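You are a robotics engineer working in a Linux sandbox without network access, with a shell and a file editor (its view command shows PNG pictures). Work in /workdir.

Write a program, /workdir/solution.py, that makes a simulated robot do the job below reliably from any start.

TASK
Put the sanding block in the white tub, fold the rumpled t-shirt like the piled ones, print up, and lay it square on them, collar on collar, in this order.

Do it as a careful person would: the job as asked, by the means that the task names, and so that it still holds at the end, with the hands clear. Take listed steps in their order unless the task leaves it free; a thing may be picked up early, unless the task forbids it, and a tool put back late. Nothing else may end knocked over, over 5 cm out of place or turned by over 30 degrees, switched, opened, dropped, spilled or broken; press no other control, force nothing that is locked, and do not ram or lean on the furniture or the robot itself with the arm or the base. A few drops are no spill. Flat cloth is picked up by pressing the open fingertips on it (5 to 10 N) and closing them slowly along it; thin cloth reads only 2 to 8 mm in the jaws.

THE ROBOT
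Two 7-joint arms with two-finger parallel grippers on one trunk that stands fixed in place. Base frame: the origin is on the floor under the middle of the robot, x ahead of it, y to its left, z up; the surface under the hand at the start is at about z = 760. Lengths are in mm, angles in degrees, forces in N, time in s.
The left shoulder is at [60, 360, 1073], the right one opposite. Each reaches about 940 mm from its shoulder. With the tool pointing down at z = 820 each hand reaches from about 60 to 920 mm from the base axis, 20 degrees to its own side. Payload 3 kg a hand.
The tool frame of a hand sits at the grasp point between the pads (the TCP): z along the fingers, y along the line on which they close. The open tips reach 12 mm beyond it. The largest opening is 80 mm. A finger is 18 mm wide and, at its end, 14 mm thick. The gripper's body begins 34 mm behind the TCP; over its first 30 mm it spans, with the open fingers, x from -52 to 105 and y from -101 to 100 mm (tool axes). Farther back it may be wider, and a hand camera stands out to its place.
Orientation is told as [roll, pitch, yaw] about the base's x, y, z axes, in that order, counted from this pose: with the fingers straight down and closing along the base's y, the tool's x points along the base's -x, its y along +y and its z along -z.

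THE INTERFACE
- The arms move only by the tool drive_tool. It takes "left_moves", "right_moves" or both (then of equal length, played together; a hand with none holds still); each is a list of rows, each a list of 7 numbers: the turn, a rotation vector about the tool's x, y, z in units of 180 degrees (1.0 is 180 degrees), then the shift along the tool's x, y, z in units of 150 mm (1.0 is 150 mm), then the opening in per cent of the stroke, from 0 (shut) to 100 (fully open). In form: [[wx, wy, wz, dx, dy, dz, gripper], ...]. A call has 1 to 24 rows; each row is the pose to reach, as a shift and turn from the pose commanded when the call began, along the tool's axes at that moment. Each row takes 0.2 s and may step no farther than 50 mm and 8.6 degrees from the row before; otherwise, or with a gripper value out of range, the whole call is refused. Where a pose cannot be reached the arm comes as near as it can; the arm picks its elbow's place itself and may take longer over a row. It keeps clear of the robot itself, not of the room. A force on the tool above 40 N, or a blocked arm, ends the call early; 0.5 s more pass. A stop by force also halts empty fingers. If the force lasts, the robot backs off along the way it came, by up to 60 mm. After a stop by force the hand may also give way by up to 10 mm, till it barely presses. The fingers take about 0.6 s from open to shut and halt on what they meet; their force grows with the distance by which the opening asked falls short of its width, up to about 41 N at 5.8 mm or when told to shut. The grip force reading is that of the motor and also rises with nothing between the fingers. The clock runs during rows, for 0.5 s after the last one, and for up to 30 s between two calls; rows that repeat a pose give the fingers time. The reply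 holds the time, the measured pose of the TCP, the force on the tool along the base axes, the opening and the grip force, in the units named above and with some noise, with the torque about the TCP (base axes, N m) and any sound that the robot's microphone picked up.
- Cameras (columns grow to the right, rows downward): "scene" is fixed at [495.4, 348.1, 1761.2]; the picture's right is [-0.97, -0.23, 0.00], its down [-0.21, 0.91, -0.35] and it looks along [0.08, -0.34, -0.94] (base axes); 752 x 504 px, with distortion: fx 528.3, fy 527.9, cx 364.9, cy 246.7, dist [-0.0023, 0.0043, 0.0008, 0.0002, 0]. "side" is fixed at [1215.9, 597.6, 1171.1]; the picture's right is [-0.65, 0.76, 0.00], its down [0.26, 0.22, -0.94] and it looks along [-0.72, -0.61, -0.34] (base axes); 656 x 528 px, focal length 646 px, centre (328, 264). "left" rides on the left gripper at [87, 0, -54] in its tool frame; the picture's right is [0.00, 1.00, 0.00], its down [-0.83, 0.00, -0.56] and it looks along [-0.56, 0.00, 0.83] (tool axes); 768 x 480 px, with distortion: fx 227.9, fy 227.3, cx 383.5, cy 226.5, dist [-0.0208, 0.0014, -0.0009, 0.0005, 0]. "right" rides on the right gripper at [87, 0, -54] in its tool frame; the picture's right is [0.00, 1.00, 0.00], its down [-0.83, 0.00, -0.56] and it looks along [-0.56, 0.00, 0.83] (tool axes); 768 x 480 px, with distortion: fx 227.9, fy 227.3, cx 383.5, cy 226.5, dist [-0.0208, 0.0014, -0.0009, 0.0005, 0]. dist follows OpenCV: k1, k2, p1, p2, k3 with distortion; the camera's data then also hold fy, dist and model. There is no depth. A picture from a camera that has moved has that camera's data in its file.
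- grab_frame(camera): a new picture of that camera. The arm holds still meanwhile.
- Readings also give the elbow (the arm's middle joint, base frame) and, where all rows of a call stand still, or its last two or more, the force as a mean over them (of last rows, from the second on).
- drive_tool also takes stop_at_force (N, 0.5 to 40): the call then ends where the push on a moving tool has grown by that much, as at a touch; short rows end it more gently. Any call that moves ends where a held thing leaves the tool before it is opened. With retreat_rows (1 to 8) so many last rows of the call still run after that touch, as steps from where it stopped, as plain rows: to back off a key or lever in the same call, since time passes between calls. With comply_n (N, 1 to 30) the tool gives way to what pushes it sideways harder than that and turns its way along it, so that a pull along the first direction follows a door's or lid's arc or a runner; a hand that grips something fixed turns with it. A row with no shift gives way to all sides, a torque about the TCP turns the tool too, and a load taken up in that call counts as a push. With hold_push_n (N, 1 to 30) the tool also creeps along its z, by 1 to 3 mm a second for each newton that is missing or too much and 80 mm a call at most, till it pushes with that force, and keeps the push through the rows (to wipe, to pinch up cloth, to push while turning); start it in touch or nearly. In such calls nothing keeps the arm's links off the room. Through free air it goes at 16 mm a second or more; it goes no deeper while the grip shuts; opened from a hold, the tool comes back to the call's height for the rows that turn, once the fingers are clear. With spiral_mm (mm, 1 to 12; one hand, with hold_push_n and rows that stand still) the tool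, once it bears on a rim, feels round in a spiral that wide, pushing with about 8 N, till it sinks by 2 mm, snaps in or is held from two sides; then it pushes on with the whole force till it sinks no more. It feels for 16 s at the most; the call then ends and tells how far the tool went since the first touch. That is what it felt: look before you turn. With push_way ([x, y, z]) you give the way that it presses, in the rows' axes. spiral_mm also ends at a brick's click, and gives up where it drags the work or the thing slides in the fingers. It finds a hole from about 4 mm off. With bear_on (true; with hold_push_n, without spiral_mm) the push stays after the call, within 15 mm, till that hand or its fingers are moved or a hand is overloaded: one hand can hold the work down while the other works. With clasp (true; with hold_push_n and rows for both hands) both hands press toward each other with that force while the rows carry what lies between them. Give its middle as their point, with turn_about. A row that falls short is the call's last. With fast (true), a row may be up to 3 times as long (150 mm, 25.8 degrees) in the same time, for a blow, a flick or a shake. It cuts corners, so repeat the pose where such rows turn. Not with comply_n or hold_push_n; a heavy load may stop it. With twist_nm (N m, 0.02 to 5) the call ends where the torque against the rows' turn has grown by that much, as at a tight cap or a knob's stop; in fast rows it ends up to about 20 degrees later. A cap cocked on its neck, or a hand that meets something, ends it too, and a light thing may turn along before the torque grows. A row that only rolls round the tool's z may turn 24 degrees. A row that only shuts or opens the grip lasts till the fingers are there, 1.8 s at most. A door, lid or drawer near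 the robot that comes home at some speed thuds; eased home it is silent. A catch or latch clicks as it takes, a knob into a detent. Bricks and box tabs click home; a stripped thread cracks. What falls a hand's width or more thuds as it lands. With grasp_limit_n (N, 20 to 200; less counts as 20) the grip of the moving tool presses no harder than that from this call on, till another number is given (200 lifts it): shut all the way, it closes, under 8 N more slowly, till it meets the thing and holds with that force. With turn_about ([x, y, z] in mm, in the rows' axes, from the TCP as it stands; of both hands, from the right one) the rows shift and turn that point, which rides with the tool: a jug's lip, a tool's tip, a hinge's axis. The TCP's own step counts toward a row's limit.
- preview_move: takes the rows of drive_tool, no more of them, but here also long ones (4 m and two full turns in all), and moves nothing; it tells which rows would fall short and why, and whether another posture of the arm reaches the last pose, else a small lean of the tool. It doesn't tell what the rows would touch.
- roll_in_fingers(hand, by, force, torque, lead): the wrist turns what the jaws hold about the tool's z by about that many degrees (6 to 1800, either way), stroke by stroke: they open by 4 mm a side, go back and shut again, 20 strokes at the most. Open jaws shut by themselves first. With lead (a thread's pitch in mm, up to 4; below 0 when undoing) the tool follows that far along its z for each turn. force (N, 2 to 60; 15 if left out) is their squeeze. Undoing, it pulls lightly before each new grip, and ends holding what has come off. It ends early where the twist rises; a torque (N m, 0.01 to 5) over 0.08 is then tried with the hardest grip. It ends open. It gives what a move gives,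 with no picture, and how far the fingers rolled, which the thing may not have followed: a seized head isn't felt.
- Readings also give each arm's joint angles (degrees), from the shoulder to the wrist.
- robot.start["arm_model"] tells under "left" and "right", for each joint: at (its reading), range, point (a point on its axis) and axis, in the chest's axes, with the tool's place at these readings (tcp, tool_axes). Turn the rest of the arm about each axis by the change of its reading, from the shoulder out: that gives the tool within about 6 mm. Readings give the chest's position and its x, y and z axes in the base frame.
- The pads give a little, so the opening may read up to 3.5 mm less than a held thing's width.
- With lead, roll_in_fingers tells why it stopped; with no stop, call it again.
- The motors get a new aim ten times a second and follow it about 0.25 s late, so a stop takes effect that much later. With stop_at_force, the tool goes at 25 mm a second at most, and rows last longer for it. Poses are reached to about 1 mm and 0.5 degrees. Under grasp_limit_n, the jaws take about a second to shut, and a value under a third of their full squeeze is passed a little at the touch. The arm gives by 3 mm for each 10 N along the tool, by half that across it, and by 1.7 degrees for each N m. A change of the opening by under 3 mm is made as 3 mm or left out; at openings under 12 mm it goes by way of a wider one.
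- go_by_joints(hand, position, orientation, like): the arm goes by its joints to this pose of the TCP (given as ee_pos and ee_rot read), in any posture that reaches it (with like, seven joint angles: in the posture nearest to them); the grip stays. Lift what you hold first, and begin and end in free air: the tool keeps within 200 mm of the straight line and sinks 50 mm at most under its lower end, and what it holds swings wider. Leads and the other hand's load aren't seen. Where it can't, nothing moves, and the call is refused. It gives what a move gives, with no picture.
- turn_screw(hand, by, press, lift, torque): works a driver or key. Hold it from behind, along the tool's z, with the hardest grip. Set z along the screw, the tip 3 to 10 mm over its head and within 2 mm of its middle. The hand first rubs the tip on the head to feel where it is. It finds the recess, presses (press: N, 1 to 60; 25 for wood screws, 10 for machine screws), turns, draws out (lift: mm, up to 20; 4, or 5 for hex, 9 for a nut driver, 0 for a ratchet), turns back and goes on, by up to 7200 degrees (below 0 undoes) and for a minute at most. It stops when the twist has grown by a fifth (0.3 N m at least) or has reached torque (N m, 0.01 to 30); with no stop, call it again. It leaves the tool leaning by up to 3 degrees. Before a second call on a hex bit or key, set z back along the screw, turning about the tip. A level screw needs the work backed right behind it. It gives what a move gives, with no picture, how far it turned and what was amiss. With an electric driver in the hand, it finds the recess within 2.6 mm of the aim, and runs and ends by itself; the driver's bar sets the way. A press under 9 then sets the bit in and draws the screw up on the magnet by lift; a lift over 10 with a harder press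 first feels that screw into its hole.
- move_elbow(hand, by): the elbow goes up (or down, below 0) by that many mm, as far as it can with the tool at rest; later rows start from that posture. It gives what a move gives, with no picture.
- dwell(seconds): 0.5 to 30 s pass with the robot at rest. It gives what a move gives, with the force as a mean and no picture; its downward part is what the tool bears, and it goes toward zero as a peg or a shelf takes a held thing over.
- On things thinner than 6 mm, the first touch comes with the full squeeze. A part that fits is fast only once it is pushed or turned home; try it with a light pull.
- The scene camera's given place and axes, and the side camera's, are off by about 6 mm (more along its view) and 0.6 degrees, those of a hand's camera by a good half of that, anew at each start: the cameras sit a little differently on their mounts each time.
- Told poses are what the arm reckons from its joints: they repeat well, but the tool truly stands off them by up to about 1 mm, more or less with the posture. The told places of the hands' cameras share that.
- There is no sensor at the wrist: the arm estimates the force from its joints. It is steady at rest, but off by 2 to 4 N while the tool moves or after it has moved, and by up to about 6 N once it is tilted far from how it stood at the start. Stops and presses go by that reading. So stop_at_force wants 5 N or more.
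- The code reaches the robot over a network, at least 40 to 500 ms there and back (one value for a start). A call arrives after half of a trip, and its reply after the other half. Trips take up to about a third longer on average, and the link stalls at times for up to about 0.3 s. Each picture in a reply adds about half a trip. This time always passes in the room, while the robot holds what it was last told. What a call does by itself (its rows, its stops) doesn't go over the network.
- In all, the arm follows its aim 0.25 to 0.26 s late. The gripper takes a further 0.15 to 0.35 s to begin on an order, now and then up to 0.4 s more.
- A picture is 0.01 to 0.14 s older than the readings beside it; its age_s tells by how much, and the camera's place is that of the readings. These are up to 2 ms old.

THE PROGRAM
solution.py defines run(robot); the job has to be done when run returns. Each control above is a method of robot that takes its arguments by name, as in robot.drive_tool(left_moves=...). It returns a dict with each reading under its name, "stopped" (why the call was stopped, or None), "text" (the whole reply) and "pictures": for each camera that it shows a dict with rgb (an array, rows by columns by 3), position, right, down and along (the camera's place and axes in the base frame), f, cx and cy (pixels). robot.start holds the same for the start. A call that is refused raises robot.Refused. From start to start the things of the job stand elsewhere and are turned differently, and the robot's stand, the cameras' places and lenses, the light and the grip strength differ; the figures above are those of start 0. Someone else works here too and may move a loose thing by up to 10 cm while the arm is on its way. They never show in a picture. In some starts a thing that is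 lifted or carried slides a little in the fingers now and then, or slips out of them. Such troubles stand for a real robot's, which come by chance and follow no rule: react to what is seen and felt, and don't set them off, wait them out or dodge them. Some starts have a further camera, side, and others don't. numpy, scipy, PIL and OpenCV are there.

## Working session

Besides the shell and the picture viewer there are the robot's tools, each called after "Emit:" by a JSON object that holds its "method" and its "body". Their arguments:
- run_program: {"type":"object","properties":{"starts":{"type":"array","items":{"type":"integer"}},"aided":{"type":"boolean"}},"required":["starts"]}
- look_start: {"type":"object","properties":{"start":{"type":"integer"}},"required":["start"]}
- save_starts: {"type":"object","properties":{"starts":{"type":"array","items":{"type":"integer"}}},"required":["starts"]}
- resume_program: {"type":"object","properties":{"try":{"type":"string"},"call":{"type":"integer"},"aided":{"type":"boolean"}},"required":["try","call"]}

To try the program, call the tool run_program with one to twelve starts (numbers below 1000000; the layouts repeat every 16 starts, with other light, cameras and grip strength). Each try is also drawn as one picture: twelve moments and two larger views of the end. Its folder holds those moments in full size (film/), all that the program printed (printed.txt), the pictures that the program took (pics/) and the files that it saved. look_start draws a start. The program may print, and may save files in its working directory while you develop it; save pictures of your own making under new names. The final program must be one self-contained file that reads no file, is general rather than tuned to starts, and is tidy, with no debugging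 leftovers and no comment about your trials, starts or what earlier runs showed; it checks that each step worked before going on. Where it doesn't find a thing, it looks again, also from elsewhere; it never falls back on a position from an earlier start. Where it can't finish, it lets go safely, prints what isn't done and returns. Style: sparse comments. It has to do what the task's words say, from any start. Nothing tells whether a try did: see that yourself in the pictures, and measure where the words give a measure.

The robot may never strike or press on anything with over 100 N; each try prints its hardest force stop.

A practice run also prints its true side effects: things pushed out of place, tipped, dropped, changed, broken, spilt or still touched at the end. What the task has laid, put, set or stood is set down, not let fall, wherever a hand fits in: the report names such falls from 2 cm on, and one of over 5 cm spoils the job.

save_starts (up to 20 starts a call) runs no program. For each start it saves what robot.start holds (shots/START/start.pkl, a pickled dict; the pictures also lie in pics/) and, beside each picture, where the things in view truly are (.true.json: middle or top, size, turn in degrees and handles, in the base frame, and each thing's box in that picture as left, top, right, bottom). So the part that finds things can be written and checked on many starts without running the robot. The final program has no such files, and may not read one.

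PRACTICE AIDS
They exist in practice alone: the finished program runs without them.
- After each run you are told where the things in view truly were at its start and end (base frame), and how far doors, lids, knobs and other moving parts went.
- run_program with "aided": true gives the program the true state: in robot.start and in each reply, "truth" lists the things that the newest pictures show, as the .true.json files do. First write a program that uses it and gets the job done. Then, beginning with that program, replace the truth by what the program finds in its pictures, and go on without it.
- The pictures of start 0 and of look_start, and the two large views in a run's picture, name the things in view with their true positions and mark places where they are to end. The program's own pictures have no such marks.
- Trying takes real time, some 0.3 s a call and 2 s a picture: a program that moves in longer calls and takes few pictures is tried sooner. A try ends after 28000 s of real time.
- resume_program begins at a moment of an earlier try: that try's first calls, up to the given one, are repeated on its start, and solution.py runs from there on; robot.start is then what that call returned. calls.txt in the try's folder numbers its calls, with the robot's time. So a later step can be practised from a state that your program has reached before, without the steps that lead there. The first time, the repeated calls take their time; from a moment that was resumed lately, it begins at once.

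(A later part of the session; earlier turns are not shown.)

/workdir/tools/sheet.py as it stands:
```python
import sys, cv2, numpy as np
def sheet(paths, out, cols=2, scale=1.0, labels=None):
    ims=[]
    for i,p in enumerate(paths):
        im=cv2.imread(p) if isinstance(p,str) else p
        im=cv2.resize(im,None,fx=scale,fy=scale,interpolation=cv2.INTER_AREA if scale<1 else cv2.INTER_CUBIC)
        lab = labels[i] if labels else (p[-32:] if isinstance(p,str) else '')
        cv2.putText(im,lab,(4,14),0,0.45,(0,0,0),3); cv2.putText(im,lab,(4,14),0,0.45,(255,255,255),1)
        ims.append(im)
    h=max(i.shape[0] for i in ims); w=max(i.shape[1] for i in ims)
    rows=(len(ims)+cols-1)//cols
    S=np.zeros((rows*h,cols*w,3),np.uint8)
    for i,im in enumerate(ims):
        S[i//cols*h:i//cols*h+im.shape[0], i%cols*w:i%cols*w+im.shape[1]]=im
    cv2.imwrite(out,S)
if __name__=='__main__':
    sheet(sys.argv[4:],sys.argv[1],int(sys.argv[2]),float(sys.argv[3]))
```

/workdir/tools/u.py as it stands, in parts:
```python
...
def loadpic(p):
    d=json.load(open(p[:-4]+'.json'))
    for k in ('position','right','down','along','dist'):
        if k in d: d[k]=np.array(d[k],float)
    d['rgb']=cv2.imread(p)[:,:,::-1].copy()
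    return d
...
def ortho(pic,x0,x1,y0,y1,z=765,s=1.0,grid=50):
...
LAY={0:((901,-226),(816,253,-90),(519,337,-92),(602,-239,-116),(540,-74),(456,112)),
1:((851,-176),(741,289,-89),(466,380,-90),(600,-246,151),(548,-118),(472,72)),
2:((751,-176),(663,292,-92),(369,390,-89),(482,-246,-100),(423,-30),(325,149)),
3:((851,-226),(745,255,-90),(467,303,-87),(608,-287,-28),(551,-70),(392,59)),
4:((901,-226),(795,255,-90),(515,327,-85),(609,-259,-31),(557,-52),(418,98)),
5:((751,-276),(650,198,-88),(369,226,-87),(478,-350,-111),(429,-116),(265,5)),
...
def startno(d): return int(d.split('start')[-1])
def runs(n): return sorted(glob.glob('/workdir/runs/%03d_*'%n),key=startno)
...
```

```bash
cd /workdir; cat src/b_vis.py
```

```text
# Seeing. Pictures are mapped onto horizontal planes, in a grid whose rows run along x.

CELL = 2.0
ORIGIN = np.array([100.0, -760.0])
GRID = ORIGIN + CELL * np.indices((500, 720)).transpose(1, 2, 0)


def to_mm(pixels):
    return ORIGIN + CELL * np.asarray(pixels, float).reshape(-1, 2)[:, ::-1]


def to_pixels(points):
    return ((np.asarray(points, float) - ORIGIN) / CELL)[..., ::-1]


def sample(layer, points):
    uv = to_pixels(np.reshape(points, (-1, 1, 2))).astype(np.float32)
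    values = cv2.remap(layer.astype(np.float32), uv[..., 0], uv[..., 1], cv2.INTER_LINEAR)
    return values.reshape(np.shape(points)[:-1])


def filled(points):
    mask = np.zeros(GRID.shape[:2], np.uint8)
    hull = cv2.convexHull(np.round(to_pixels(points) * 16).astype(np.int32))
    return cv2.fillConvexPoly(mask, hull, 1, cv2.LINE_8, 4) > 0


def morph(mask, operation, diameter):
    n = 2 * int(diameter / CELL / 2) + 1
    return cv2.morphologyEx(mask.astype(np.uint8), operation, cv2.getStructuringElement(cv2.MORPH_ELLIPSE, (n, n))) > 0


def blobs(mask, least):
    """Outlines of the patches of at least that area, largest first."""
    found = cv2.findContours(mask.astype(np.uint8), cv2.RETR_EXTERNAL, cv2.CHAIN_APPROX_NONE)[0]
    return sorted((o for o in map(to_mm, found) if area(o) >= least), key=area, reverse=True)


def area(outline):
    return cv2.contourArea(outline.astype(np.float32))


def inside(outline):
    mask = np.zeros(GRID.shape[:2], np.uint8)
    return cv2.fillPoly(mask, [np.round(to_pixels(outline)).astype(np.int32)], 1) > 0


def bounding(outline):
    """Centre, yaw of the long side, length and width of the smallest rectangle."""
    centre, (a, b), yaw = cv2.minAreaRect(outline.astype(np.float32))
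    return np.array(centre), yaw + 90 * (b > a), max(a, b), min(a, b)


def corners_of(box):
    return np.array(list(itertools.product(*box)), float)


class View:
    """A picture of a hand camera, with its colours measured against the tablecloth."""

    def __init__(self, picture, hand, opening, tint=None):
        self.picture = picture
        self.eye = np.asarray(picture["position"], float)
        rgb = cv2.GaussianBlur(picture["rgb"].astype(np.float32), (0, 0), 0.6) + 6
        seen = np.ones(rgb.shape[:2], np.uint8)
        own = [((-55, 36), (-104, 104), (-45, -32))]
        for side in (1, -1):
            own.append(((-13, 13), side * (opening / 2 + np.array([-3, 22])), (-15, 15)))
            own.append(((-16, 18), side * (opening / 2 + np.array([2, 42])), (-40, -12)))
        for box in own:
            uv = self.project(hand[:3] + corners_of(box) @ axes(hand).T, bent=False)
            cv2.fillConvexPoly(seen, cv2.convexHull(uv.astype(np.int32)), 0)
        red, yellow = np.log(rgb[..., 0] / rgb[..., 1]), np.log(rgb[..., 1] / rgb[..., 2])
        self.image = np.dstack([red, yellow, rgb[..., :2].max(-1), seen])
        self.planes = {}
        red, yellow, light, seen = self.plane(TABLE)
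        pale = seen & (np.abs(yellow) < 0.3) & (np.abs(red) < 0.3) & (GRID[..., 1] > -450) & (GRID[..., 0] < 750)
        pale &= light > 0.6 * np.percentile(light[pale], 95)
        self.tint = tint or (np.median(red[pale]), np.median(yellow[pale]))
        self.image = (self.image - [*self.tint, 0, 0]) / [1, 1, np.median(light[pale]), 1]
        self.planes = {}

    def project(self, points, bent=True):
        c = self.picture
        d = points - self.eye
        depth = np.maximum(d @ c["along"], 1.0)
        x, y = d @ c["right"] / depth, d @ c["down"] / depth
        if bent:
            k1, k2, p1, p2, k3 = c.get("dist", np.zeros(5))
            r2 = np.minimum(x * x + y * y, 5.0)
            k = 1 + r2 * (k1 + r2 * (k2 + r2 * k3))
            x, y = x * k + 2 * p1 * x * y + p2 * (r2 + 2 * x * x), y * k + p1 * (r2 + 2 * y * y) + 2 * p2 * x * y
        return np.stack([c["cx"] + c["f"] * x, c["cy"] + c.get("fy", c["f"]) * y], -1)

    def plane(self, z):
        """Redness, yellowness, brightness and visibility of the plane at height z."""
        if z not in self.planes:
            uv = self.project(np.dstack([GRID, np.full(GRID.shape[:2], z)])).clip(-1e4, 1e4).astype(np.float32)
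            top = cv2.remap(self.image.astype(np.float32), uv[..., 0], uv[..., 1], cv2.INTER_LINEAR)
            self.planes[z] = top[..., 0], top[..., 1], top[..., 2], top[..., 3] > 0.99
        return self.planes[z]

    def cloth(self, z):
        red, yellow, light, seen = self.plane(z)
        plain = seen & (yellow > 0.4) & (yellow > 1.5 * red) & (light > 0.2)
        printed = (yellow > 0.25) | (red > 0.25)
        return plain | printed & morph(plain, cv2.MORPH_CLOSE, 50)

    def berries(self, z):
        red, yellow, light, seen = self.plane(z)
        return seen & (red > 0.36) & (red > 0.75 * yellow) & (light > 0.4)

    def shadow(self, outline, z_low, z_high, z):
        """Where an upright prism appears on the plane at height z."""
        return np.vstack([self.eye[:2] + (outline - self.eye[:2]) * (self.eye[2] - z) / (self.eye[2] - h)
                          for h in (z_low, z_high)])

    def fit_box(self, mask, known, size, centre, yaw, taper=0.0):
        """Fits a box that stands on the table to a mask at the height of its top."""
        top = TABLE + size[2]
        gain = np.where(mask, 1, -1) * known

        def covered(q):
            foot = rectangle(q[:2], q[2], size[0] - taper, size[1] - taper)
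            return filled(np.vstack([rectangle(q[:2], q[2], *size[:2]), self.shadow(foot, TABLE, TABLE, top)]))

        best = np.array([*centre, yaw])
        score = gain[covered(best)].sum()
        for step in (16, 8, 4, 2, 1):
            better = True
            while better:
                better = False
                for move in np.vstack([np.eye(3), -np.eye(3)]) * [1, 1, 100 / size[0]] * step:
                    new = gain[covered(best + move)].sum()
                    if new > score:
                        best, score, better = best + move, new, True
        model = covered(best) & known
        match = (model & mask).sum() / max((model | mask & known).sum(), 1)
        return best[:2], best[2], match * min(1.0, known[covered(best)].mean() / 0.6)


def find_table(view):
    """The table's near edge, its right end and the front of what stands at its back."""
    _, _, light, seen = view.plane(TABLE)
    light = np.ma.array(light, mask=~seen)
    x, y = GRID[:, 0, 0], GRID[0, :, 1]

    def rise(profile, places):
        jump = (profile[8:] - profile[:-8]).filled(0)
        k = np.convolve(jump, np.hanning(7), "same").argmax()
        return places[k + 4] if jump[k] > 0.12 else None

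    near = rise(np.ma.median(light[x < 560][:, np.abs(y) < 350], axis=1), x)
    if near is None:
        return None
    right = rise(np.ma.median(light[(x > near + 20) & (x < near + 280)][:, y < -350], axis=0), y)
    if right is None:
        return None
    dark = morph(light.filled(1) < 0.42, cv2.MORPH_OPEN, 6) & (GRID[..., 0] > near + 350)
    dark = dark[:, (y > right + 100) & (y < right + 600)]
    if dark.any(0).sum() < 20:
        return None
    return near, right, np.percentile(x[dark.argmax(0)][dark.any(0)], 25)


def find_tub(view, region):
    red, yellow, light, seen = view.plane(TABLE + TUB[2])
    white = seen & region & (cv2.GaussianBlur(red, (0, 0), 2) > 0.075) & (yellow < 0.18) & (light > 0.5)
    known = seen & (red < 0.3)
    fits = []
    for outline in blobs(morph(white, cv2.MORPH_OPEN, 40), 25000)[:4]:
        centre, yaw, length, _ = bounding(outline)
        if length < 480:
            fits += [view.fit_box(inside(outline), known, TUB, centre, yaw + turn, 30) for turn in (0, 90)]
    best = max(fits, key=lambda f: f[2], default=None)
    return best[:2] if best and best[2] > 0.75 else None


def find_pile(view, region):
    """Centre of the pile and the direction of its collars."""
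    z = TABLE + PILE[2]
    fits = []
    for outline in blobs(morph(view.cloth(z) & region, cv2.MORPH_OPEN, 14), 25000):
        berries = view.berries(z) & inside(outline)
        centre, yaw, length, width = bounding(outline)
        if berries.sum() * CELL ** 2 > 300 and area(outline) > 0.8 * length * width:
            fit = max((view.fit_box(inside(outline), view.plane(z)[3], PILE, centre, yaw + turn, 16) for turn in (0, 90)),
                      key=lambda f: f[2])
            away = (fit[0] - GRID[berries].mean(0)) @ way(fit[1])
            fits.append((fit[0], wrap(fit[1] + 180 * (away < 0)), fit[2]))
    best = max(fits, key=lambda f: f[2], default=None)
    return best[:2] if best and best[2] > 0.85 else None


def find_block(view, region):
    """Centre, yaw and size of the block as it lies, flat or on its side."""
    fits = []
    for size in (BLOCK, (BLOCK[0], BLOCK[2], BLOCK[1])):
        red, yellow, light, seen = view.plane(TABLE + size[2])
        red, yellow = cv2.GaussianBlur(red, (0, 0), 1), cv2.GaussianBlur(yellow, (0, 0), 1)
        cork = seen & (red > 0.15) & (yellow > 0.13) & (yellow < 1.7 * red) & (light > 0.15)
        for outline in blobs(morph(cork, cv2.MORPH_OPEN, 12), 1500):
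            centre, yaw, length, _ = bounding(outline)
            if length < 150 and region[inside(outline)].mean() > 0.5 and np.median(red[inside(outline)]) > 0.23:
                fit = max((view.fit_box(inside(outline), seen, size, centre, yaw + turn) for turn in (0, 90)),
                          key=lambda f: f[2])
                fits.append((fit[0], fit[1], size, fit[2] - 0.08 * (size != BLOCK)))
    best = max(fits, key=lambda f: f[3], default=None)
    return best[:3] if best and best[3] > 0.68 else None


def find_shirt(view, region, z=TABLE + 5):
    """Outline of the shirt, or None unless all of it is in view."""
    found = blobs(morph(view.cloth(z) & region, cv2.MORPH_OPEN, 4), 12000)
    if not found or sample(~view.plane(z)[3], found[0]).mean() > 0.01:
        return None
    return found[0]


def farthest_pair(outline):
    hull = cv2.convexHull(outline.astype(np.float32))[:, 0].astype(float)
    spans = np.linalg.norm(hull[:, None] - hull, axis=2)
    return hull[list(np.unravel_index(spans.argmax(), spans.shape))]


def grip_point(outline, tip, depth):
    """A point that far inside the cloth from a tip, and the direction in which the tip points."""
    near = GRID[inside(outline) & (np.linalg.norm(GRID - tip, axis=2) < 2 * depth + 6)]
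    out = unit(tip - near.mean(0))
    return tip - depth * out, out


def fit_line(points):
    vx, vy, x, y = cv2.fitLine(points.astype(np.float32), cv2.DIST_HUBER, 0, 0.01, 0.01)[:, 0].astype(float)
    return np.array([x, y]), np.array([vx, vy])


def crossing(a, b):
    (p, u), (q, v) = a, b
    return p + u * ((q - p) @ across(v)) / (u @ across(v))


def even(outline, spacing=3.0):
    """The outline at even steps, counter-clockwise."""
    ring = np.vstack([outline, outline[:1]])
    if cv2.contourArea(outline.astype(np.float32), True) < 0:
        ring = ring[::-1]
    run = np.r_[0, np.cumsum(np.linalg.norm(np.diff(ring, axis=0), axis=1))]
    at = np.arange(0, run[-1], spacing)
    return np.stack([np.interp(at, run, ring[:, k]) for k in (0, 1)], 1)


def find_hem(view, outline):
    """The corners of the hem: the ends of a straight, stitched edge with square ends."""
    ring = even(outline)
    n = len(ring)
    light = np.log(view.plane(TABLE + 5)[2] + 0.05)
    before, after = ring - np.roll(ring, 10, 0), np.roll(ring, -10, 0) - ring
    bend = wrap(np.degrees(np.arctan2(after[:, 1], after[:, 0]) - np.arctan2(before[:, 1], before[:, 0])))
    peaks = [i for i in range(n) if bend[i] > 30 and bend[i] >= bend[np.arange(i - 6, i + 7) % n].max()]
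    best = None
    for i, j in itertools.permutations(peaks, 2):
        a, b = ring[i], ring[j]
        count = (j - i) % n
        if not 225 < gap(a, b) < 335 or count * 3 > 1.3 * gap(a, b):
            continue
        edge = ring[(i + np.arange(count)) % n]
        inward = across(unit(b - a))
        bow = np.abs((edge - a) @ inward).max()
        slant = [abs(wrap(angle_of(ring[k % n] - c) - angle_of(inward))) for k, c in ((i - 28, a), (j + 28, b))]
        profile = np.array([np.median(sample(light, edge[6:-6] + inward * d)) for d in range(5, 28, 2)])
        stitch = np.median(profile) - profile[1:7].min()
        cost = bow / 12 + sum(slant) / 35 + abs(gap(a, b) - 303) / 35 - min(stitch, 0.1) / 0.05
        if best is None or cost < best[0]:
            best = cost, a, b, inward, (bow, slant, gap(a, b), stitch)
    return best
```

```bash
cd /workdir; cat src/c_plan.py; cat src/d_job.py
```

```text
# Planning. The robot keeps clear only of its own arms, so every path is checked here.

GRIPPER = (((-33, 33), (-102, 102), (-130, -34)),  # body
           ((-53, 108), (-30, 30), (-100, -34)),  # camera and plug
           ((-55, 55), (-55, 55), (-300, -130)))  # wrist


def skin(box, spacing=22):
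    ticks = [np.linspace(lo, hi, 2 + int((hi - lo) / spacing)) for lo, hi in box]
    points = np.array(list(itertools.product(*ticks)))
    return points[(points[:, :, None] == np.array(box)).any((1, 2))]


SKIN = np.vstack([skin(box) for box in GRIPPER])


def distance_to_box(points, box):
    low, high = np.array(box, float).T
    out = np.maximum(low - points, points - high)
    return (np.linalg.norm(np.maximum(out, 0), axis=1) + np.minimum(out.max(1), 0)).min()


def between_hands(a, b):
    if gap(a[:2], b[:2]) > 330:
        return 100.0
    points = (a[:3] + SKIN @ axes(a).T - b[:3]) @ axes(b)
    return min(distance_to_box(points, box) for box in GRIPPER)


def in_reach(h, s):
    z = axes(s)[:, 2]
    wrist = s[:3] - 207 * z - SHOULDER[h]
    twist = SIDE[h] * (s[3] - angle_of(wrist))
    return gap(wrist, 88 * unit(wrist - (wrist @ z) * z)) < 700 and -192 < twist < 106


def reaching(h, s, level=False):
    """The state with the least lean that brings it in reach; level keeps both tips at one height."""
    out = s[:2] - SHOULDER[h][:2]
    if level:
        out = way(s[3]) * np.sign(way(s[3]) @ out)
    for degrees in range(0, 50, 2):
        leant = s.copy()
        leant[4:6] += leaning(out, degrees)
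        if in_reach(h, leant):
            return leant
    return None


def yaws(h, wanted, slack=0, step=15):
    """Yaws that the wrist may take, with how far each is from closing the wanted way."""
    turns = [wrap(wanted, 180) + half + d for half in (-360, -180, 0, 180, 360) for d in range(-slack, slack + 1, step)]
    return [(yaw, abs(wrap(yaw - wanted, 180))) for yaw in turns if -250 < SIDE[h] * yaw < 130]


class Room:
    """Where the table, the tub and the pile are."""

    def __init__(self, table, tub, pile):
        self.near, self.right, self.back = table
        self.tub, self.pile = tub, pile

    def solids(self, hollow):
        x, y = TUB[0] / 2, TUB[1] / 2
        high = (0, TABLE + TUB[2])
        walls = [((-x, x), (-y, -y + 6), high), ((-x, x), (y - 6, y), high), ((-x, -x + 6), (-y, y), high), ((x - 6, x), (-y, y), high)]
        yield from ((*self.tub, box) for box in (walls if hollow else [((-x, x), (-y, y), high)]))
        yield *self.pile, ((-110, 115), (-98, 98), (0, TABLE + PILE[2]))
        yield np.zeros(2), 0, ((self.back - 45, 2000), (-2000, self.right + 510), (0, TABLE + 255))
        yield np.zeros(2), 0, ((-1000, 2000), (-2000, self.right - 25), (0, 3000))

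    def clearance(self, s, hollow=False):
        points = s[:3] + SKIN @ axes(s).T
        least = points[:, 2].min() - TABLE
        for centre, yaw, box in self.solids(hollow):
            flat = (points[:, :2] - centre) @ np.array([way(yaw), across(way(yaw))]).T
            least = min(least, distance_to_box(np.column_stack([flat, points[:, 2]]), box))
        return least

    def risk(self, legs, hollow=False):
        """Zero for a path with room to spare, infinite for one that cannot be taken."""
        if any(s is None or not in_reach(h, s) for leg in legs for h, s in leg.items()):
            return np.inf
        least = 100.0
        for row in cut(legs[0], legs, 40):
            least = min([least] + [self.clearance(s, hollow) for s in row.values()])
            if len(row) == 2:
                least = min(least, between_hands(*row.values()))
            if least < 4:
                return np.inf
        return 3 * max(0.0, 20 - least)

    def safest(self, options, hollow=False):
        """The best of (cost, legs) pairs, counting the risk."""
        best, lowest = None, np.inf
        for cost, legs in sorted(options, key=lambda o: o[0]):
            if cost >= lowest:
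                break
            if all(s is not None for leg in legs for s in leg.values()):
                cost += max(np.linalg.norm(s[4:6]) for leg in legs for s in leg.values())
                cost += self.risk(legs, hollow) if cost < lowest else 0
                if cost < lowest:
                    best, lowest = legs, cost
        return best

    def top(self):
        """The part of the table on which the shirt can lie, with a margin over the edge."""
        x, y = GRID[..., 0], GRID[..., 1]
        return (x > self.near - 90) & (x < self.back + 20) & (y > self.right - 20) & (y < self.pile[0][1] + 200)


class Job:
    def __init__(self, robot):
        self.arms = Arms(robot)
        self.room = None

    def note(self, *words):  #DEV
        a = self.arms  #DEV
        print("[%.0f]" % a.last["time"], *[np.round(w, 1) if isinstance(w, (float, np.ndarray)) else w for w in words], flush=True)  #DEV

    def status(self, tag):  #DEV
        a = self.arms  #DEV
        self.note(tag, *["%s %s f%s w%.1f" % (h[0], np.round(a.at[h][:6]).astype(int).tolist(), np.round(a.force(h)).astype(int).tolist(), a.width(h)) for h in HANDS if a.at[h][6] < 79])  #DEV

    # Moving about

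    def parked(self, h):
        return state((300, 380 * SIDE[h]), TABLE + 320, 0, 80)

    def travel(self, goals):
        """Takes empty hands to their goals over everything on the table; a hand without a goal stands back."""
        goals = {h: goals.get(h, self.parked(h)) for h in HANDS}
        now = self.arms.at
        moving = [h for h in HANDS if np.abs(goals[h] - now[h]).max() > 5]
        if not moving:
            return
        lift = {h: changed(now[h], z=max(now[h][2], CRUISE)) for h in HANDS}
        over = {h: changed(goals[h], z=max(goals[h][2], CRUISE)) for h in HANDS}
        apart = lambda at: {h: changed(s, xy=s[:2] + [0, 70 * SIDE[h]]) for h, s in at.items()}
        for route in ([], [apart(lift)], [apart(over)], [apart(lift), apart(over)], [{h: self.parked(h) for h in HANDS}, apart(over)]):
            rows = cut(lift, route + [over], 40)
            ends = min(between_hands(*lift.values()), between_hands(*over.values()), 25) - 1
            if min(between_hands(*row.values()) for row in rows) > ends:
                break
        legs = [lift] if any(now[h][2] < CRUISE - 5 for h in HANDS) else []
        self.arms.move(*legs, *route, over, goals)

    def overhead(self, xy, height=360, h=None):
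        """A view of a place from above."""
        h = h or ("left" if xy[1] > 60 else "right")
        for tilt in (20, 12, 4, -4):
            s = state((xy[0] + 40 - 7 * (20 - tilt), xy[1]), TABLE + height, 0, 80, leaning((-1, 0), tilt))
            if in_reach(h, s):
                break
        self.travel({h: s})
        return self.arms.look(h)

    def survey(self):
        for x, height in ((480, 520), (540, 440), (430, 580)):
            self.arms.move({h: state((x, 215 * SIDE[h]), TABLE + height, 0, 80, leaning((-1, 0), 17)) for h in HANDS})
            views = {h: self.arms.look(h) for h in HANDS}
            table = find_table(views["right"])
            if table:
                region = (GRID[..., 0] > table[0]) & (GRID[..., 0] < table[2] + 100) & (GRID[..., 1] > table[1] + 450)
                tub, pile = find_tub(views["left"], region), find_pile(views["left"], region)
                self.note("survey", table, tub, pile)  #DEV
                if tub and pile:
                    self.room = Room(table, tub, pile)
                    return views
        raise Trouble("the table, the tub and the pile were not all found")

    def pinch(self, goals):
        """Pinches the cloth under hands that hover over their goals; returns those that hold none."""
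        self.arms.move({h: changed(s, up=8) for h, s in goals.items()}, step=25)
        still = {h: self.arms.at[h] for h in goals}
        self.arms.go(still, still, still, {h: changed(s, opening=0) for h, s in still.items()}, hold_push_n=7)
        self.status("pinched")  #DEV
        return [h for h in goals if not self.holds(h)]

    def holds(self, h):
        return self.arms.at[h][6] == 0 and self.arms.width(h) > 0.6

    def let_go(self, hands=HANDS, opening=22):
        hands = [h for h in hands if self.arms.at[h][6] < opening]
        if hands:
            self.arms.go({h: changed(self.arms.at[h], opening=opening) for h in hands})
            self.arms.go({h: changed(self.arms.at[h], up=50) for h in hands}, step=20)

    # The sanding block

    def block_path(self, h, block, spots):
        """Pick and place states that keep the block level, for the best of the (place, yaw, height) spots."""
        centre, yaw, size = block
        z = TABLE + size[2] - 11
        options = []
        for tilt in range(-18, 19, 6):
            for grip_yaw, _ in yaws(h, yaw):
                pick = state(centre, z, grip_yaw, min(80, size[1] + 25), leaning(way(grip_yaw), tilt))
                if self.room.risk([{h: pick}]) < np.inf:
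                    for rank, (xy, spot_yaw, rise) in enumerate(spots):
                        place = state(xy, z + rise, spot_yaw, 0, leaning(way(spot_yaw), tilt))
                        cost = abs(tilt) + rank + abs(grip_yaw - spot_yaw) / 30
                        cost += self.room.risk([{h: changed(place, up=100)}, {h: place}], hollow=True) + self.room.risk([{h: pick}])
                        options.append((cost, pick, place))
        best = min(options, key=lambda o: o[0], default=(np.inf,))
        return best[1:] if best[0] < np.inf else None

    def tub_spots(self):
        centre, yaw = self.room.tub
        yaw = wrap(yaw + 90, 180)
        return [(centre + way(yaw) * d, yaw, 4) for d in (24, 16, 10)]

    def relay_spots(self, view):
        """Free places where the right hand can leave the block for the left."""
        taken = morph(view.cloth(TABLE + 5), cv2.MORPH_DILATE, 150)
        room = self.room
        places = [np.array([x, y]) for x in np.arange(room.near + 100, room.back - 80, 40) for y in np.arange(-260, 60, 40)]
        places = [p for p in places if not sample(taken, p[None])[0] and room.clearance(state(p, TIP, -30, 80)) > 30]
        places.sort(key=lambda p: gap(p, SHOULDER["left"][:2]))
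        return [(p, angle_of(p - SHOULDER["left"][:2]), 0) for p in places[:4]]

    def carry_block(self, h, block, spots):
        arms = self.arms
        for _ in range(4):
            path = self.block_path(h, block, spots())
            if path is None:
                raise Trouble("the block is out of reach")
            self.travel({h: changed(path[0], up=75)})
            seen = find_block(arms.look(h), self.room.top())
            self.note("block", block, "close", seen)  #DEV
            if seen is None:
                raise Trouble("the block is no longer where it was")
            moved, block = gap(seen[0], block[0]) > 12 or abs(wrap(seen[1] - block[1], 180)) > 12, seen
            if not moved:
                break
        path = self.block_path(h, block, spots())
        if moved or path is None:
            raise Trouble("the block does not stay in reach")
        pick, place = path
        if abs(pick[3] - arms.at[h][3]) > 30:
            self.travel({h: changed(pick, up=75)})
        arms.move({h: changed(pick, up=40)}, {h: pick}, step=15)
        arms.go({h: changed(pick, opening=0)})
        self.status("block gripped")  #DEV
        if abs(arms.width(h) - block[2][1] + 2) > 6:
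            arms.go({h: changed(arms.at[h], opening=80)})
            raise Trouble("the fingers did not close on the block")
        over = changed(place, z=CRUISE + 10)
        arms.move({h: changed(pick, z=CRUISE + 10, opening=0)}, {h: over}, step=35)
        if place[2] > pick[2]:
            self.room.tub = find_tub(arms.look(h), self.room.top() | (GRID[..., 0] > self.room.back)) or self.room.tub
            self.note("tub close", self.room.tub)  #DEV
            xy, yaw, _ = min(spots(), key=lambda spot: self.room.risk([{h: changed(place, xy=spot[0])}], hollow=True))
            place = changed(place, xy=xy)
        arms.move({h: changed(place, z=CRUISE + 10)}, {h: changed(place, up=24)}, step=25)
        stopped = arms.go({h: changed(place, up=-8)}, stop_at_force=6)
        self.status("block down %s" % stopped)  #DEV
        arms.go({h: changed(arms.at[h], opening=min(80, block[2][1] + 16))})
        arms.move({h: changed(arms.at[h], z=CRUISE)}, step=30)

    def put_block(self, view):
        room = self.room
        for attempt in range(8):
            block = find_block(view, room.top())
            if block is None:
                view = self.overhead((room.near + 250, room.right + 300 * (1 + attempt % 3)), 420)
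                continue
            offset = (block[0] - room.tub[0]) @ np.array([way(room.tub[1]), across(way(room.tub[1]))]).T
            if (np.abs(offset) < np.array(TUB[:2]) / 2 - 20).all():
                return
            try:
                if self.block_path("left", block, self.tub_spots()):
                    self.carry_block("left", block, self.tub_spots)
                    view = self.overhead(room.tub[0] - [110, 0], h="left")
                else:
                    spots = self.relay_spots(view)
                    self.carry_block("right", block, lambda: spots)
                    view = self.arms.look("right")
            except Trouble as trouble:
                print("block:", trouble)
                self.free_hands()
                view = self.overhead(block[0], 420)
        raise Trouble("the sanding block is not in the tub")

    def free_hands(self):
        self.let_go()

    # Laying the shirt out

    def shirt(self, near=None):
        """An overhead view with the whole shirt in it, and its outline."""
        room = self.room
        middle = np.array([room.near + 220, room.right + 420])
        for xy, height in ((middle if near is None else near, 360), (middle, 480), (middle + [60, 200], 480), (middle - [0, 150], 480)):
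            view = self.overhead(xy, height)
            pile = view.shadow(rectangle(*room.pile, PILE[0] + 36, PILE[1] + 30), TABLE + 9, TABLE + PILE[2], TABLE + 5)
            outline = find_shirt(view, room.top() & ~filled(pile))
            if outline is not None:
                return view, outline
        raise Trouble("the shirt is not in sight")

    def pinch_state(self, h, xy, closing, slack, opening, beside=None):
        """The best state for pinching at xy with the fingers closing about that way."""
        options = []
        for yaw, off in yaws(h, closing - 90, slack):
            for extra in (0, 12, -12):
                s = reaching(h, state(xy, TIP, yaw, opening, leaning(way(yaw), extra)), level=True)
                options.append((off / 3 + abs(yaw) / 30, [{h: s, **(beside or {})}]))
        best = self.room.safest(options)
        if best is None:
            raise Trouble("no way to pinch there")
        return best[0][h]

    def pair(self, middle, z, span, heading, turns):
        """Both hands shut, span apart across the heading, at yaws that many degrees off it."""
        side = across(way(heading)) * span / 2
        leg = {h: reaching(h, state(middle + SIDE[h] * side, z, heading + turns[h], 0)) for h in HANDS}
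        if any(s is None for s in leg.values()):
            raise Trouble("the hands cannot reach there together")
        return leg

    def spread_by_tips(self, outline):
        """Lifts the heap by its two farthest tips, pulls them apart and drags it down flat."""
        arms, room = self.arms, self.room
        tips = dict(zip(HANDS, sorted(farthest_pair(outline), key=lambda p: -p[1])))
        grips = {h: grip_point(outline, tips[h], 17) for h in HANDS}
        self.note("tips", tips, grips)  #DEV
        first = self.pinch_state("right", grips["right"][0], angle_of(grips["right"][1]), 90, 42)
        second = self.pinch_state("left", grips["left"][0], angle_of(grips["left"][1]), 90, 42, {"right": first})
        goals = {"left": second, "right": first}
        self.travel({h: changed(s, up=70) for h, s in goals.items()})
        views = {h: arms.look(h) for h in HANDS}
        if self.pinch(goals):
            raise Trouble("a pinch took no cloth")
        middle = np.array([room.near + 200, room.right + 410])
        turns = {h: 180 * round(arms.at[h][3] / 180) * 0 for h in HANDS}
        span = gap(*tips.values())
        arms.move({h: changed(arms.at[h], up=120) for h in HANDS}, step=30)
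        arms.move(self.pair(middle, TABLE + 440, max(span, 290), 0, turns))
        stopped = arms.go(self.pair(middle, TABLE + 440, 540, 0, turns), stop_at_force=7)
        span = gap(arms.at["left"][:2], arms.at["right"][:2])
        self.status("taut %.0f %s" % (span, stopped))  #DEV
        span -= 20
        y = middle[1]
        arms.move(*[self.pair(np.array([room.near + x, y]), TABLE + z, span, 0, turns)
                    for x, z in ((200, 440), (400, 340), (420, 300), (390, 250), (120, 30))], step=35)
        self.status("laid")  #DEV
        self.let_go()

    def hang_by_hem(self, corners, inward):
        """Lifts the shirt by the corners of its hem and drags it down flat, collar toward the robot."""
        arms, room = self.arms, self.room
        along = unit(corners["left"] - corners["right"])
        heading = angle_of(-across(along))
        points = {h: corners[h] + 14 * inward - 15 * SIDE[h] * along for h in HANDS}
        first = self.pinch_state("right", points["right"], heading + 90, 90, 36)
        second = self.pinch_state("left", points["left"], heading + 90, 90, 36, {"right": first})
        goals = {"left": second, "right": first}
        self.travel({h: changed(s, up=70) for h, s in goals.items()})
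        views = {h: arms.look(h) for h in HANDS}
        if self.pinch(goals):
            raise Trouble("a pinch took no cloth")
        turns = {h: goals[h][3] - heading for h in HANDS}
        span = gap(*points.values())
        start = (points["left"] + points["right"]) / 2
        y = room.tub[0][1] - TUB[0] / 2 - 255
        arms.move({h: changed(arms.at[h], up=40) for h in HANDS}, step=20)
        arms.move(self.pair(start - [60, 0], TABLE + 200, span, heading, turns),
                  self.pair(np.array([room.near + 120, y]), TABLE + 480, 272, 0, turns), step=35)
        self.status("hanging")  #DEV
        arms.move(*[self.pair(np.array([room.near + x, y]), TABLE + z, 272, 0, turns)
                    for x, z in ((30, 470), (30, 430), (65, 370), (320, 70), (400, 20))], step=30)
        self.status("laid")  #DEV
```

```bash
cd /workdir; cat tools/u.py; cat tools/mk.sh; tail -40 solution.py; ls runs/019_start0 runs/019_start0/pics
```

```text
import json, sys, glob, os, re, time
sys.path.insert(0,'/workdir/tools')
from sheet import sheet
for _f in sorted(glob.glob('/workdir/src/[a-y]_*.py')): exec(compile(open(_f).read(),_f,'exec'))
def loadpic(p):
    d=json.load(open(p[:-4]+'.json'))
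    for k in ('position','right','down','along','dist'):
        if k in d: d[k]=np.array(d[k],float)
    d['rgb']=cv2.imread(p)[:,:,::-1].copy()
    return d
def hand_of(pic):
    C=np.array([[0,1,0],[-.8266,0,-.5628],[-.5628,0,.8266]])
    R=np.array([pic['right'],pic['down'],pic['along']]).T@C
    p=pic['position']-R@[87,0,-54]
    turn=Rotation.from_matrix(R@DOWN); up=turn.apply([0,0,1.])
    lean=across(unit(up[:2]))*np.degrees(np.arccos(np.clip(up[2],-1,1)))
    rest=Rotation.from_rotvec([*lean,0],degrees=True).inv()*turn
    return np.array([*p,angle_of(rest.apply([1.,0,0])),*lean,80])
def loadview(p,opening=80,tint=None):
    pic=loadpic(p); return View(pic,hand_of(pic),opening,tint)
def ortho(pic,x0,x1,y0,y1,z=765,s=1.0,grid=50):
    v=View.__new__(View); v.picture=pic; v.eye=pic['position']
    X,Y=np.meshgrid(np.arange(x1,x0,-1/s),np.arange(y1,y0,-1/s),indexing='ij')
    uv=v.project(np.stack([X,Y,np.full_like(X,z)],-1)).clip(-1e4,1e4).astype(np.float32)
    im=cv2.remap(pic['rgb'][:,:,::-1].copy(),uv[...,0],uv[...,1],cv2.INTER_CUBIC)
    if grid:
        for x in range(int(np.ceil(x0/grid))*grid,int(x1),grid):
            r=int((x1-x)*s); cv2.putText(im,str(x),(0,r+4),0,0.33,(255,0,0),1)
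            for y in range(int(np.ceil(y0/grid))*grid,int(y1),grid):
                cv2.drawMarker(im,(int((y1-y)*s),r),(255,0,0),0,3)
        for y in range(int(np.ceil(y0/grid/2))*grid*2,int(y1),grid*2):
            cv2.putText(im,str(y),(int((y1-y)*s)-14,im.shape[0]-4),0,0.33,(255,0,0),1)
    return im
class Canvas:
    def __init__(s,pic,x0,x1,y0,y1,z=765,k=1.0,grid=50):
        s.im=ortho(pic,x0,x1,y0,y1,z,k,grid); s.x1,s.y1,s.k=x1,y1,k
    def px(s,p):
        p=np.reshape(p,(-1,2)); return np.round(np.stack([(s.y1-p[:,1])*s.k,(s.x1-p[:,0])*s.k],-1)).astype(np.int32)
    def poly(s,p,c=(0,0,255),closed=True): cv2.polylines(s.im,[s.px(p)],closed,c,1)
    def dot(s,p,c=(0,0,255)):
        for q in s.px(p): cv2.circle(s.im,tuple(map(int,q)),3,c,-1)
# layout: door, tub(x,y,yaw), pile(x,y,yaw), block(x,y,yaw), sleeve A, sleeve B
LAY={0:((901,-226),(816,253,-90),(519,337,-92),(602,-239,-116),(540,-74),(456,112)),
1:((851,-176),(741,289,-89),(466,380,-90),(600,-246,151),(548,-118),(472,72)),
2:((751,-176),(663,292,-92),(369,390,-89),(482,-246,-100),(423,-30),(325,149)),
3:((851,-226),(745,255,-90),(467,303,-87),(608,-287,-28),(551,-70),(392,59)),
4:((901,-226),(795,255,-90),(515,327,-85),(609,-259,-31),(557,-52),(418,98)),
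5:((751,-276),(650,198,-88),(369,226,-87),(478,-350,-111),(429,-116),(265,5)),
6:((751,-276),(660,198,-87),(369,170,-87),(525,-351,147),(390,-235),(289,-58)),
7:((851,-176),(745,305,-90),(469,358,-89),(592,-284,146),(535,-56),(412,107)),
8:((751,-176),(654,299,-90),(361,336,-89),(476,-308,-125),(501,-58),(333,59)),
9:((851,-276),(758,199,-89),(473,224,-88),(620,-261,-91),(479,-114),(382,65)),
10:((751,-176),(647,288,-90),(373,357,-90),(478,-173,-7),(382,-114),(340,86)),
11:((851,-276),(745,205,-90),(464,281,-91),(571,-339,-101),(463,-218),(369,-37)),
12:((951,-176),(853,301,-91),(563,344,-88),(651,-205,-5),(597,-53),(486,118)),
13:((951,-176),(845,305,-90),(567,382,-87),(696,-160,127),(619,-31),(468,106)),
14:((951,-176),(845,298,-88),(568,312,-90),(706,-256,170),(643,-102),(489,31)),
15:((751,-176),(646,295,-87),(364,362,-91),(493,-201,-29),(409,2),(257,139))}
def startno(d): return int(d.split('start')[-1])
def runs(n): return sorted(glob.glob('/workdir/runs/%03d_*'%n),key=startno)
np.set_printoptions(precision=1,suppress=True,linewidth=200)
#!/bin/bash
cd /workdir; cat src/[a-y]_*.py - > solution.py; python3 -m py_compile solution.py
        """Lifts the shirt by the corners of its hem and drags it down flat, collar toward the robot."""
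        arms, room = self.arms, self.room
        along = unit(corners["left"] - corners["right"])
        heading = angle_of(-across(along))
        points = {h: corners[h] + 14 * inward - 15 * SIDE[h] * along for h in HANDS}
        first = self.pinch_state("right", points["right"], heading + 90, 90, 36)
        second = self.pinch_state("left", points["left"], heading + 90, 90, 36, {"right": first})
        goals = {"left": second, "right": first}
        self.travel({h: changed(s, up=70) for h, s in goals.items()})
        views = {h: arms.look(h) for h in HANDS}
        if self.pinch(goals):
            raise Trouble("a pinch took no cloth")
        turns = {h: goals[h][3] - heading for h in HANDS}
        span = gap(*points.values())
        start = (points["left"] + points["right"]) / 2
        y = room.tub[0][1] - TUB[0] / 2 - 255
        arms.move({h: changed(arms.at[h], up=40) for h in HANDS}, step=20)
        arms.move(self.pair(start - [60, 0], TABLE + 200, span, heading, turns),
                  self.pair(np.array([room.near + 120, y]), TABLE + 480, 272, 0, turns), step=35)
        self.status("hanging")  #DEV
        arms.move(*[self.pair(np.array([room.near + x, y]), TABLE + z, 272, 0, turns)
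                    for x, z in ((30, 470), (30, 430), (65, 370), (320, 70), (400, 20))], step=30)
        self.status("laid")  #DEV


def run(robot):
    job = Job(robot)
    views = job.survey()
    job.put_block(views["right"])
    room = job.room
    found = blobs(views["right"].cloth(TABLE + 20) & room.top() & (GRID[..., 1] < room.pile[0][1] - 110), 10000)
    view, outline = job.shirt(found[0].mean(0))
    job.spread_by_tips(outline)
    view, outline = job.shirt()
    hem = find_hem(view, outline)
    job.note("hem", hem)
    a, b = sorted(hem[1:3], key=lambda p: -p[1])
    job.hang_by_hem({"left": a, "right": b}, hem[3])
    job.let_go()
    view, outline = job.shirt()
runs/019_start0:
calls.txt
film
film.png
pics
printed.txt
solution.py

runs/019_start0/pics:
000_left.json
000_left.png
000_right.json
000_right.png
000_scene.json
000_scene.png
000_side.json
000_side.png
002_left.json
002_left.png
003_right.json
003_right.png
006_right.json
006_right.png
017_right.json
017_right.png
020_left.json
020_left.png
026_left.json
026_left.png
033_left.json
033_left.png
036_right.json
036_right.png
038_left.json
038_left.png
039_right.json
039_right.png
055_right.json
055_right.png
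057_left.json
057_left.png
058_right.json
058_right.png
072_right.json
072_right.png
```

View /workdir/start0/pics/000_scene.png

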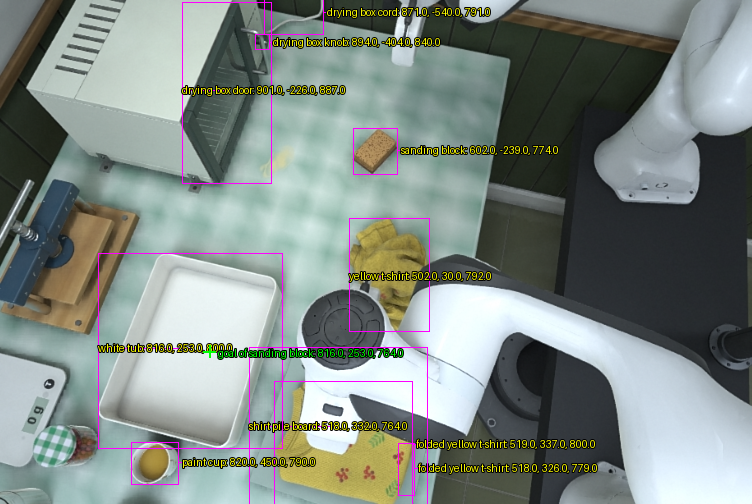

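View /workdir/runs/019_start0/film.png

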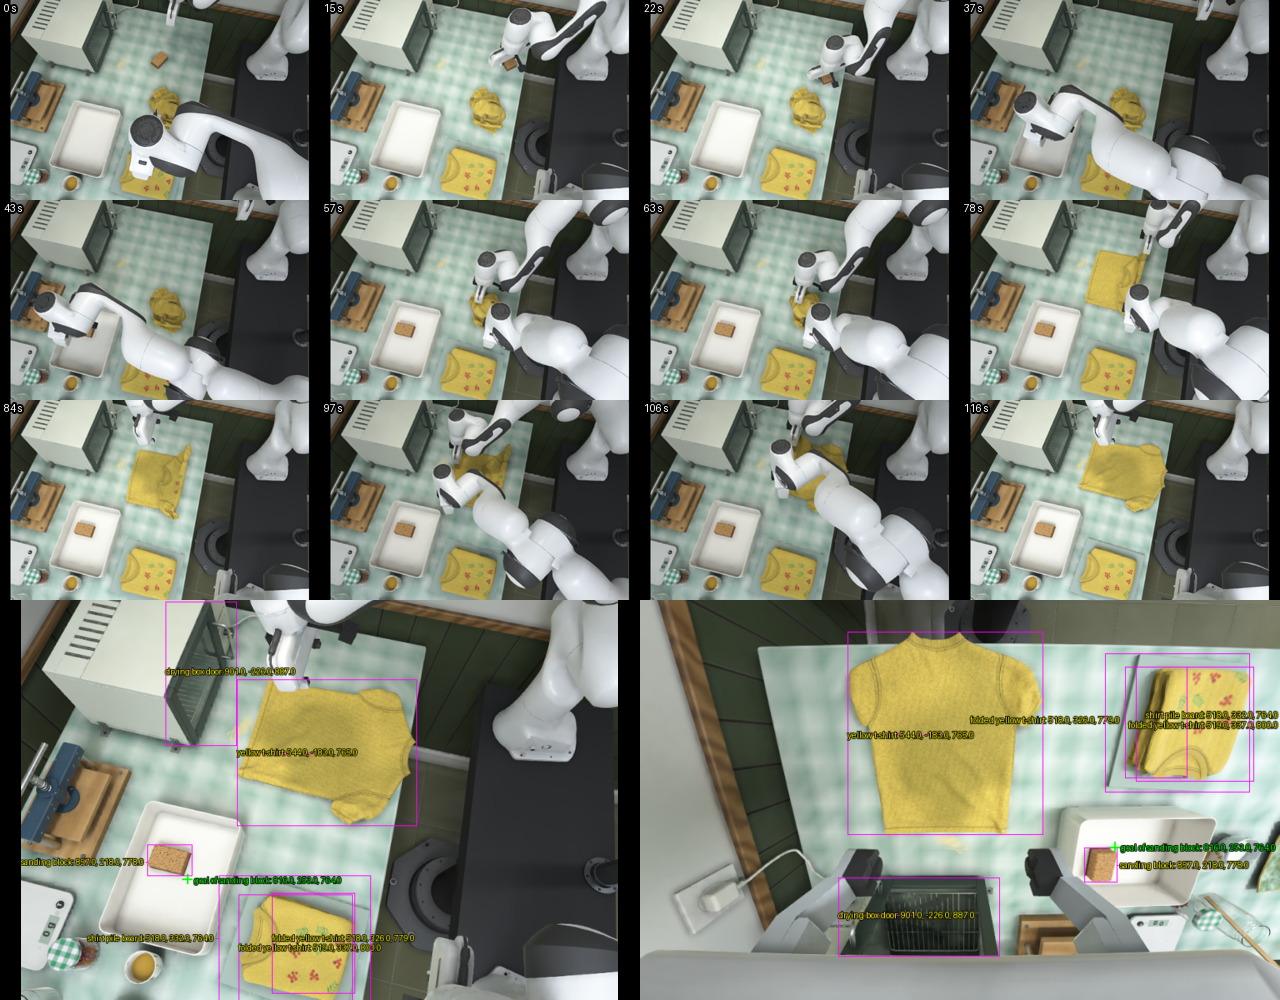

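```bash
cd /workdir; cat > /tmp/a.py <<'E'
exec(open('/workdir/tools/u.py').read())
ims=[]
for d in runs(19):
    fs=sorted(glob.glob(d+'/pics/*_right.png')+glob.glob(d+'/pics/*_left.png'))
    print(d,[os.path.basename(f)[:-4] for f in fs])
for d,ns in (('019_start0',['036_right','055_right','072_right']),('019_start9',None),('019_start15',None)):
    fs=sorted(glob.glob('runs/'+d+'/pics/*_right.png'))
    if ns is None: ns=[os.path.basename(f)[:-4] for f in (fs[-5],fs[-3],fs[-1])]
    dx,dy=LAY[startno(d)%16][0]
    for n in ns:
        ims.append(ortho(loadpic('runs/%s/pics/%s.png'%(d,n)),dx-620,dx,dy-340,dy+460,765,0.75))
rows=[np.hstack(ims[i:i+3]) for i in range(0,9,3)]
cv2.imwrite('view/a.png',np.vstack(rows))
E
python3 /tmp/a.py
```

```text
/workdir/runs/019_start0 ['000_left', '000_right', '002_left', '003_right', '006_right', '017_right', '020_left', '026_left', '033_left', '036_right', '038_left', '039_right', '055_right', '057_left', '058_right', '072_right']
/workdir/runs/019_start2 ['000_left', '000_right', '002_left', '003_right', '006_left', '012_left', '019_left', '022_left', '025_left', '026_right', '041_right', '044_left', '045_right']
/workdir/runs/019_start5 ['000_left', '000_right', '002_left', '003_right', '006_right', '014_right', '017_left', '020_left', '027_left', '034_left', '037_right', '039_left', '040_right', '056_right', '058_left', '059_right']
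/workdir/runs/019_start9 ['000_left', '000_right', '002_left', '003_right', '006_right', '016_right', '019_left', '025_left', '033_left', '035_right', '038_left', '039_right', '054_right', '057_left', '058_right', '072_right']
/workdir/runs/019_start13 ['000_left', '000_right', '002_left', '003_right', '005_left', '006_right', '009_left', '010_right']
/workdir/runs/019_start15 ['000_left', '000_right', '002_left', '003_right', '006_left', '012_left', '020_left', '022_left', '025_left', '026_right', '040_right', '043_left', '044_right', '057_right', '060_right']
```

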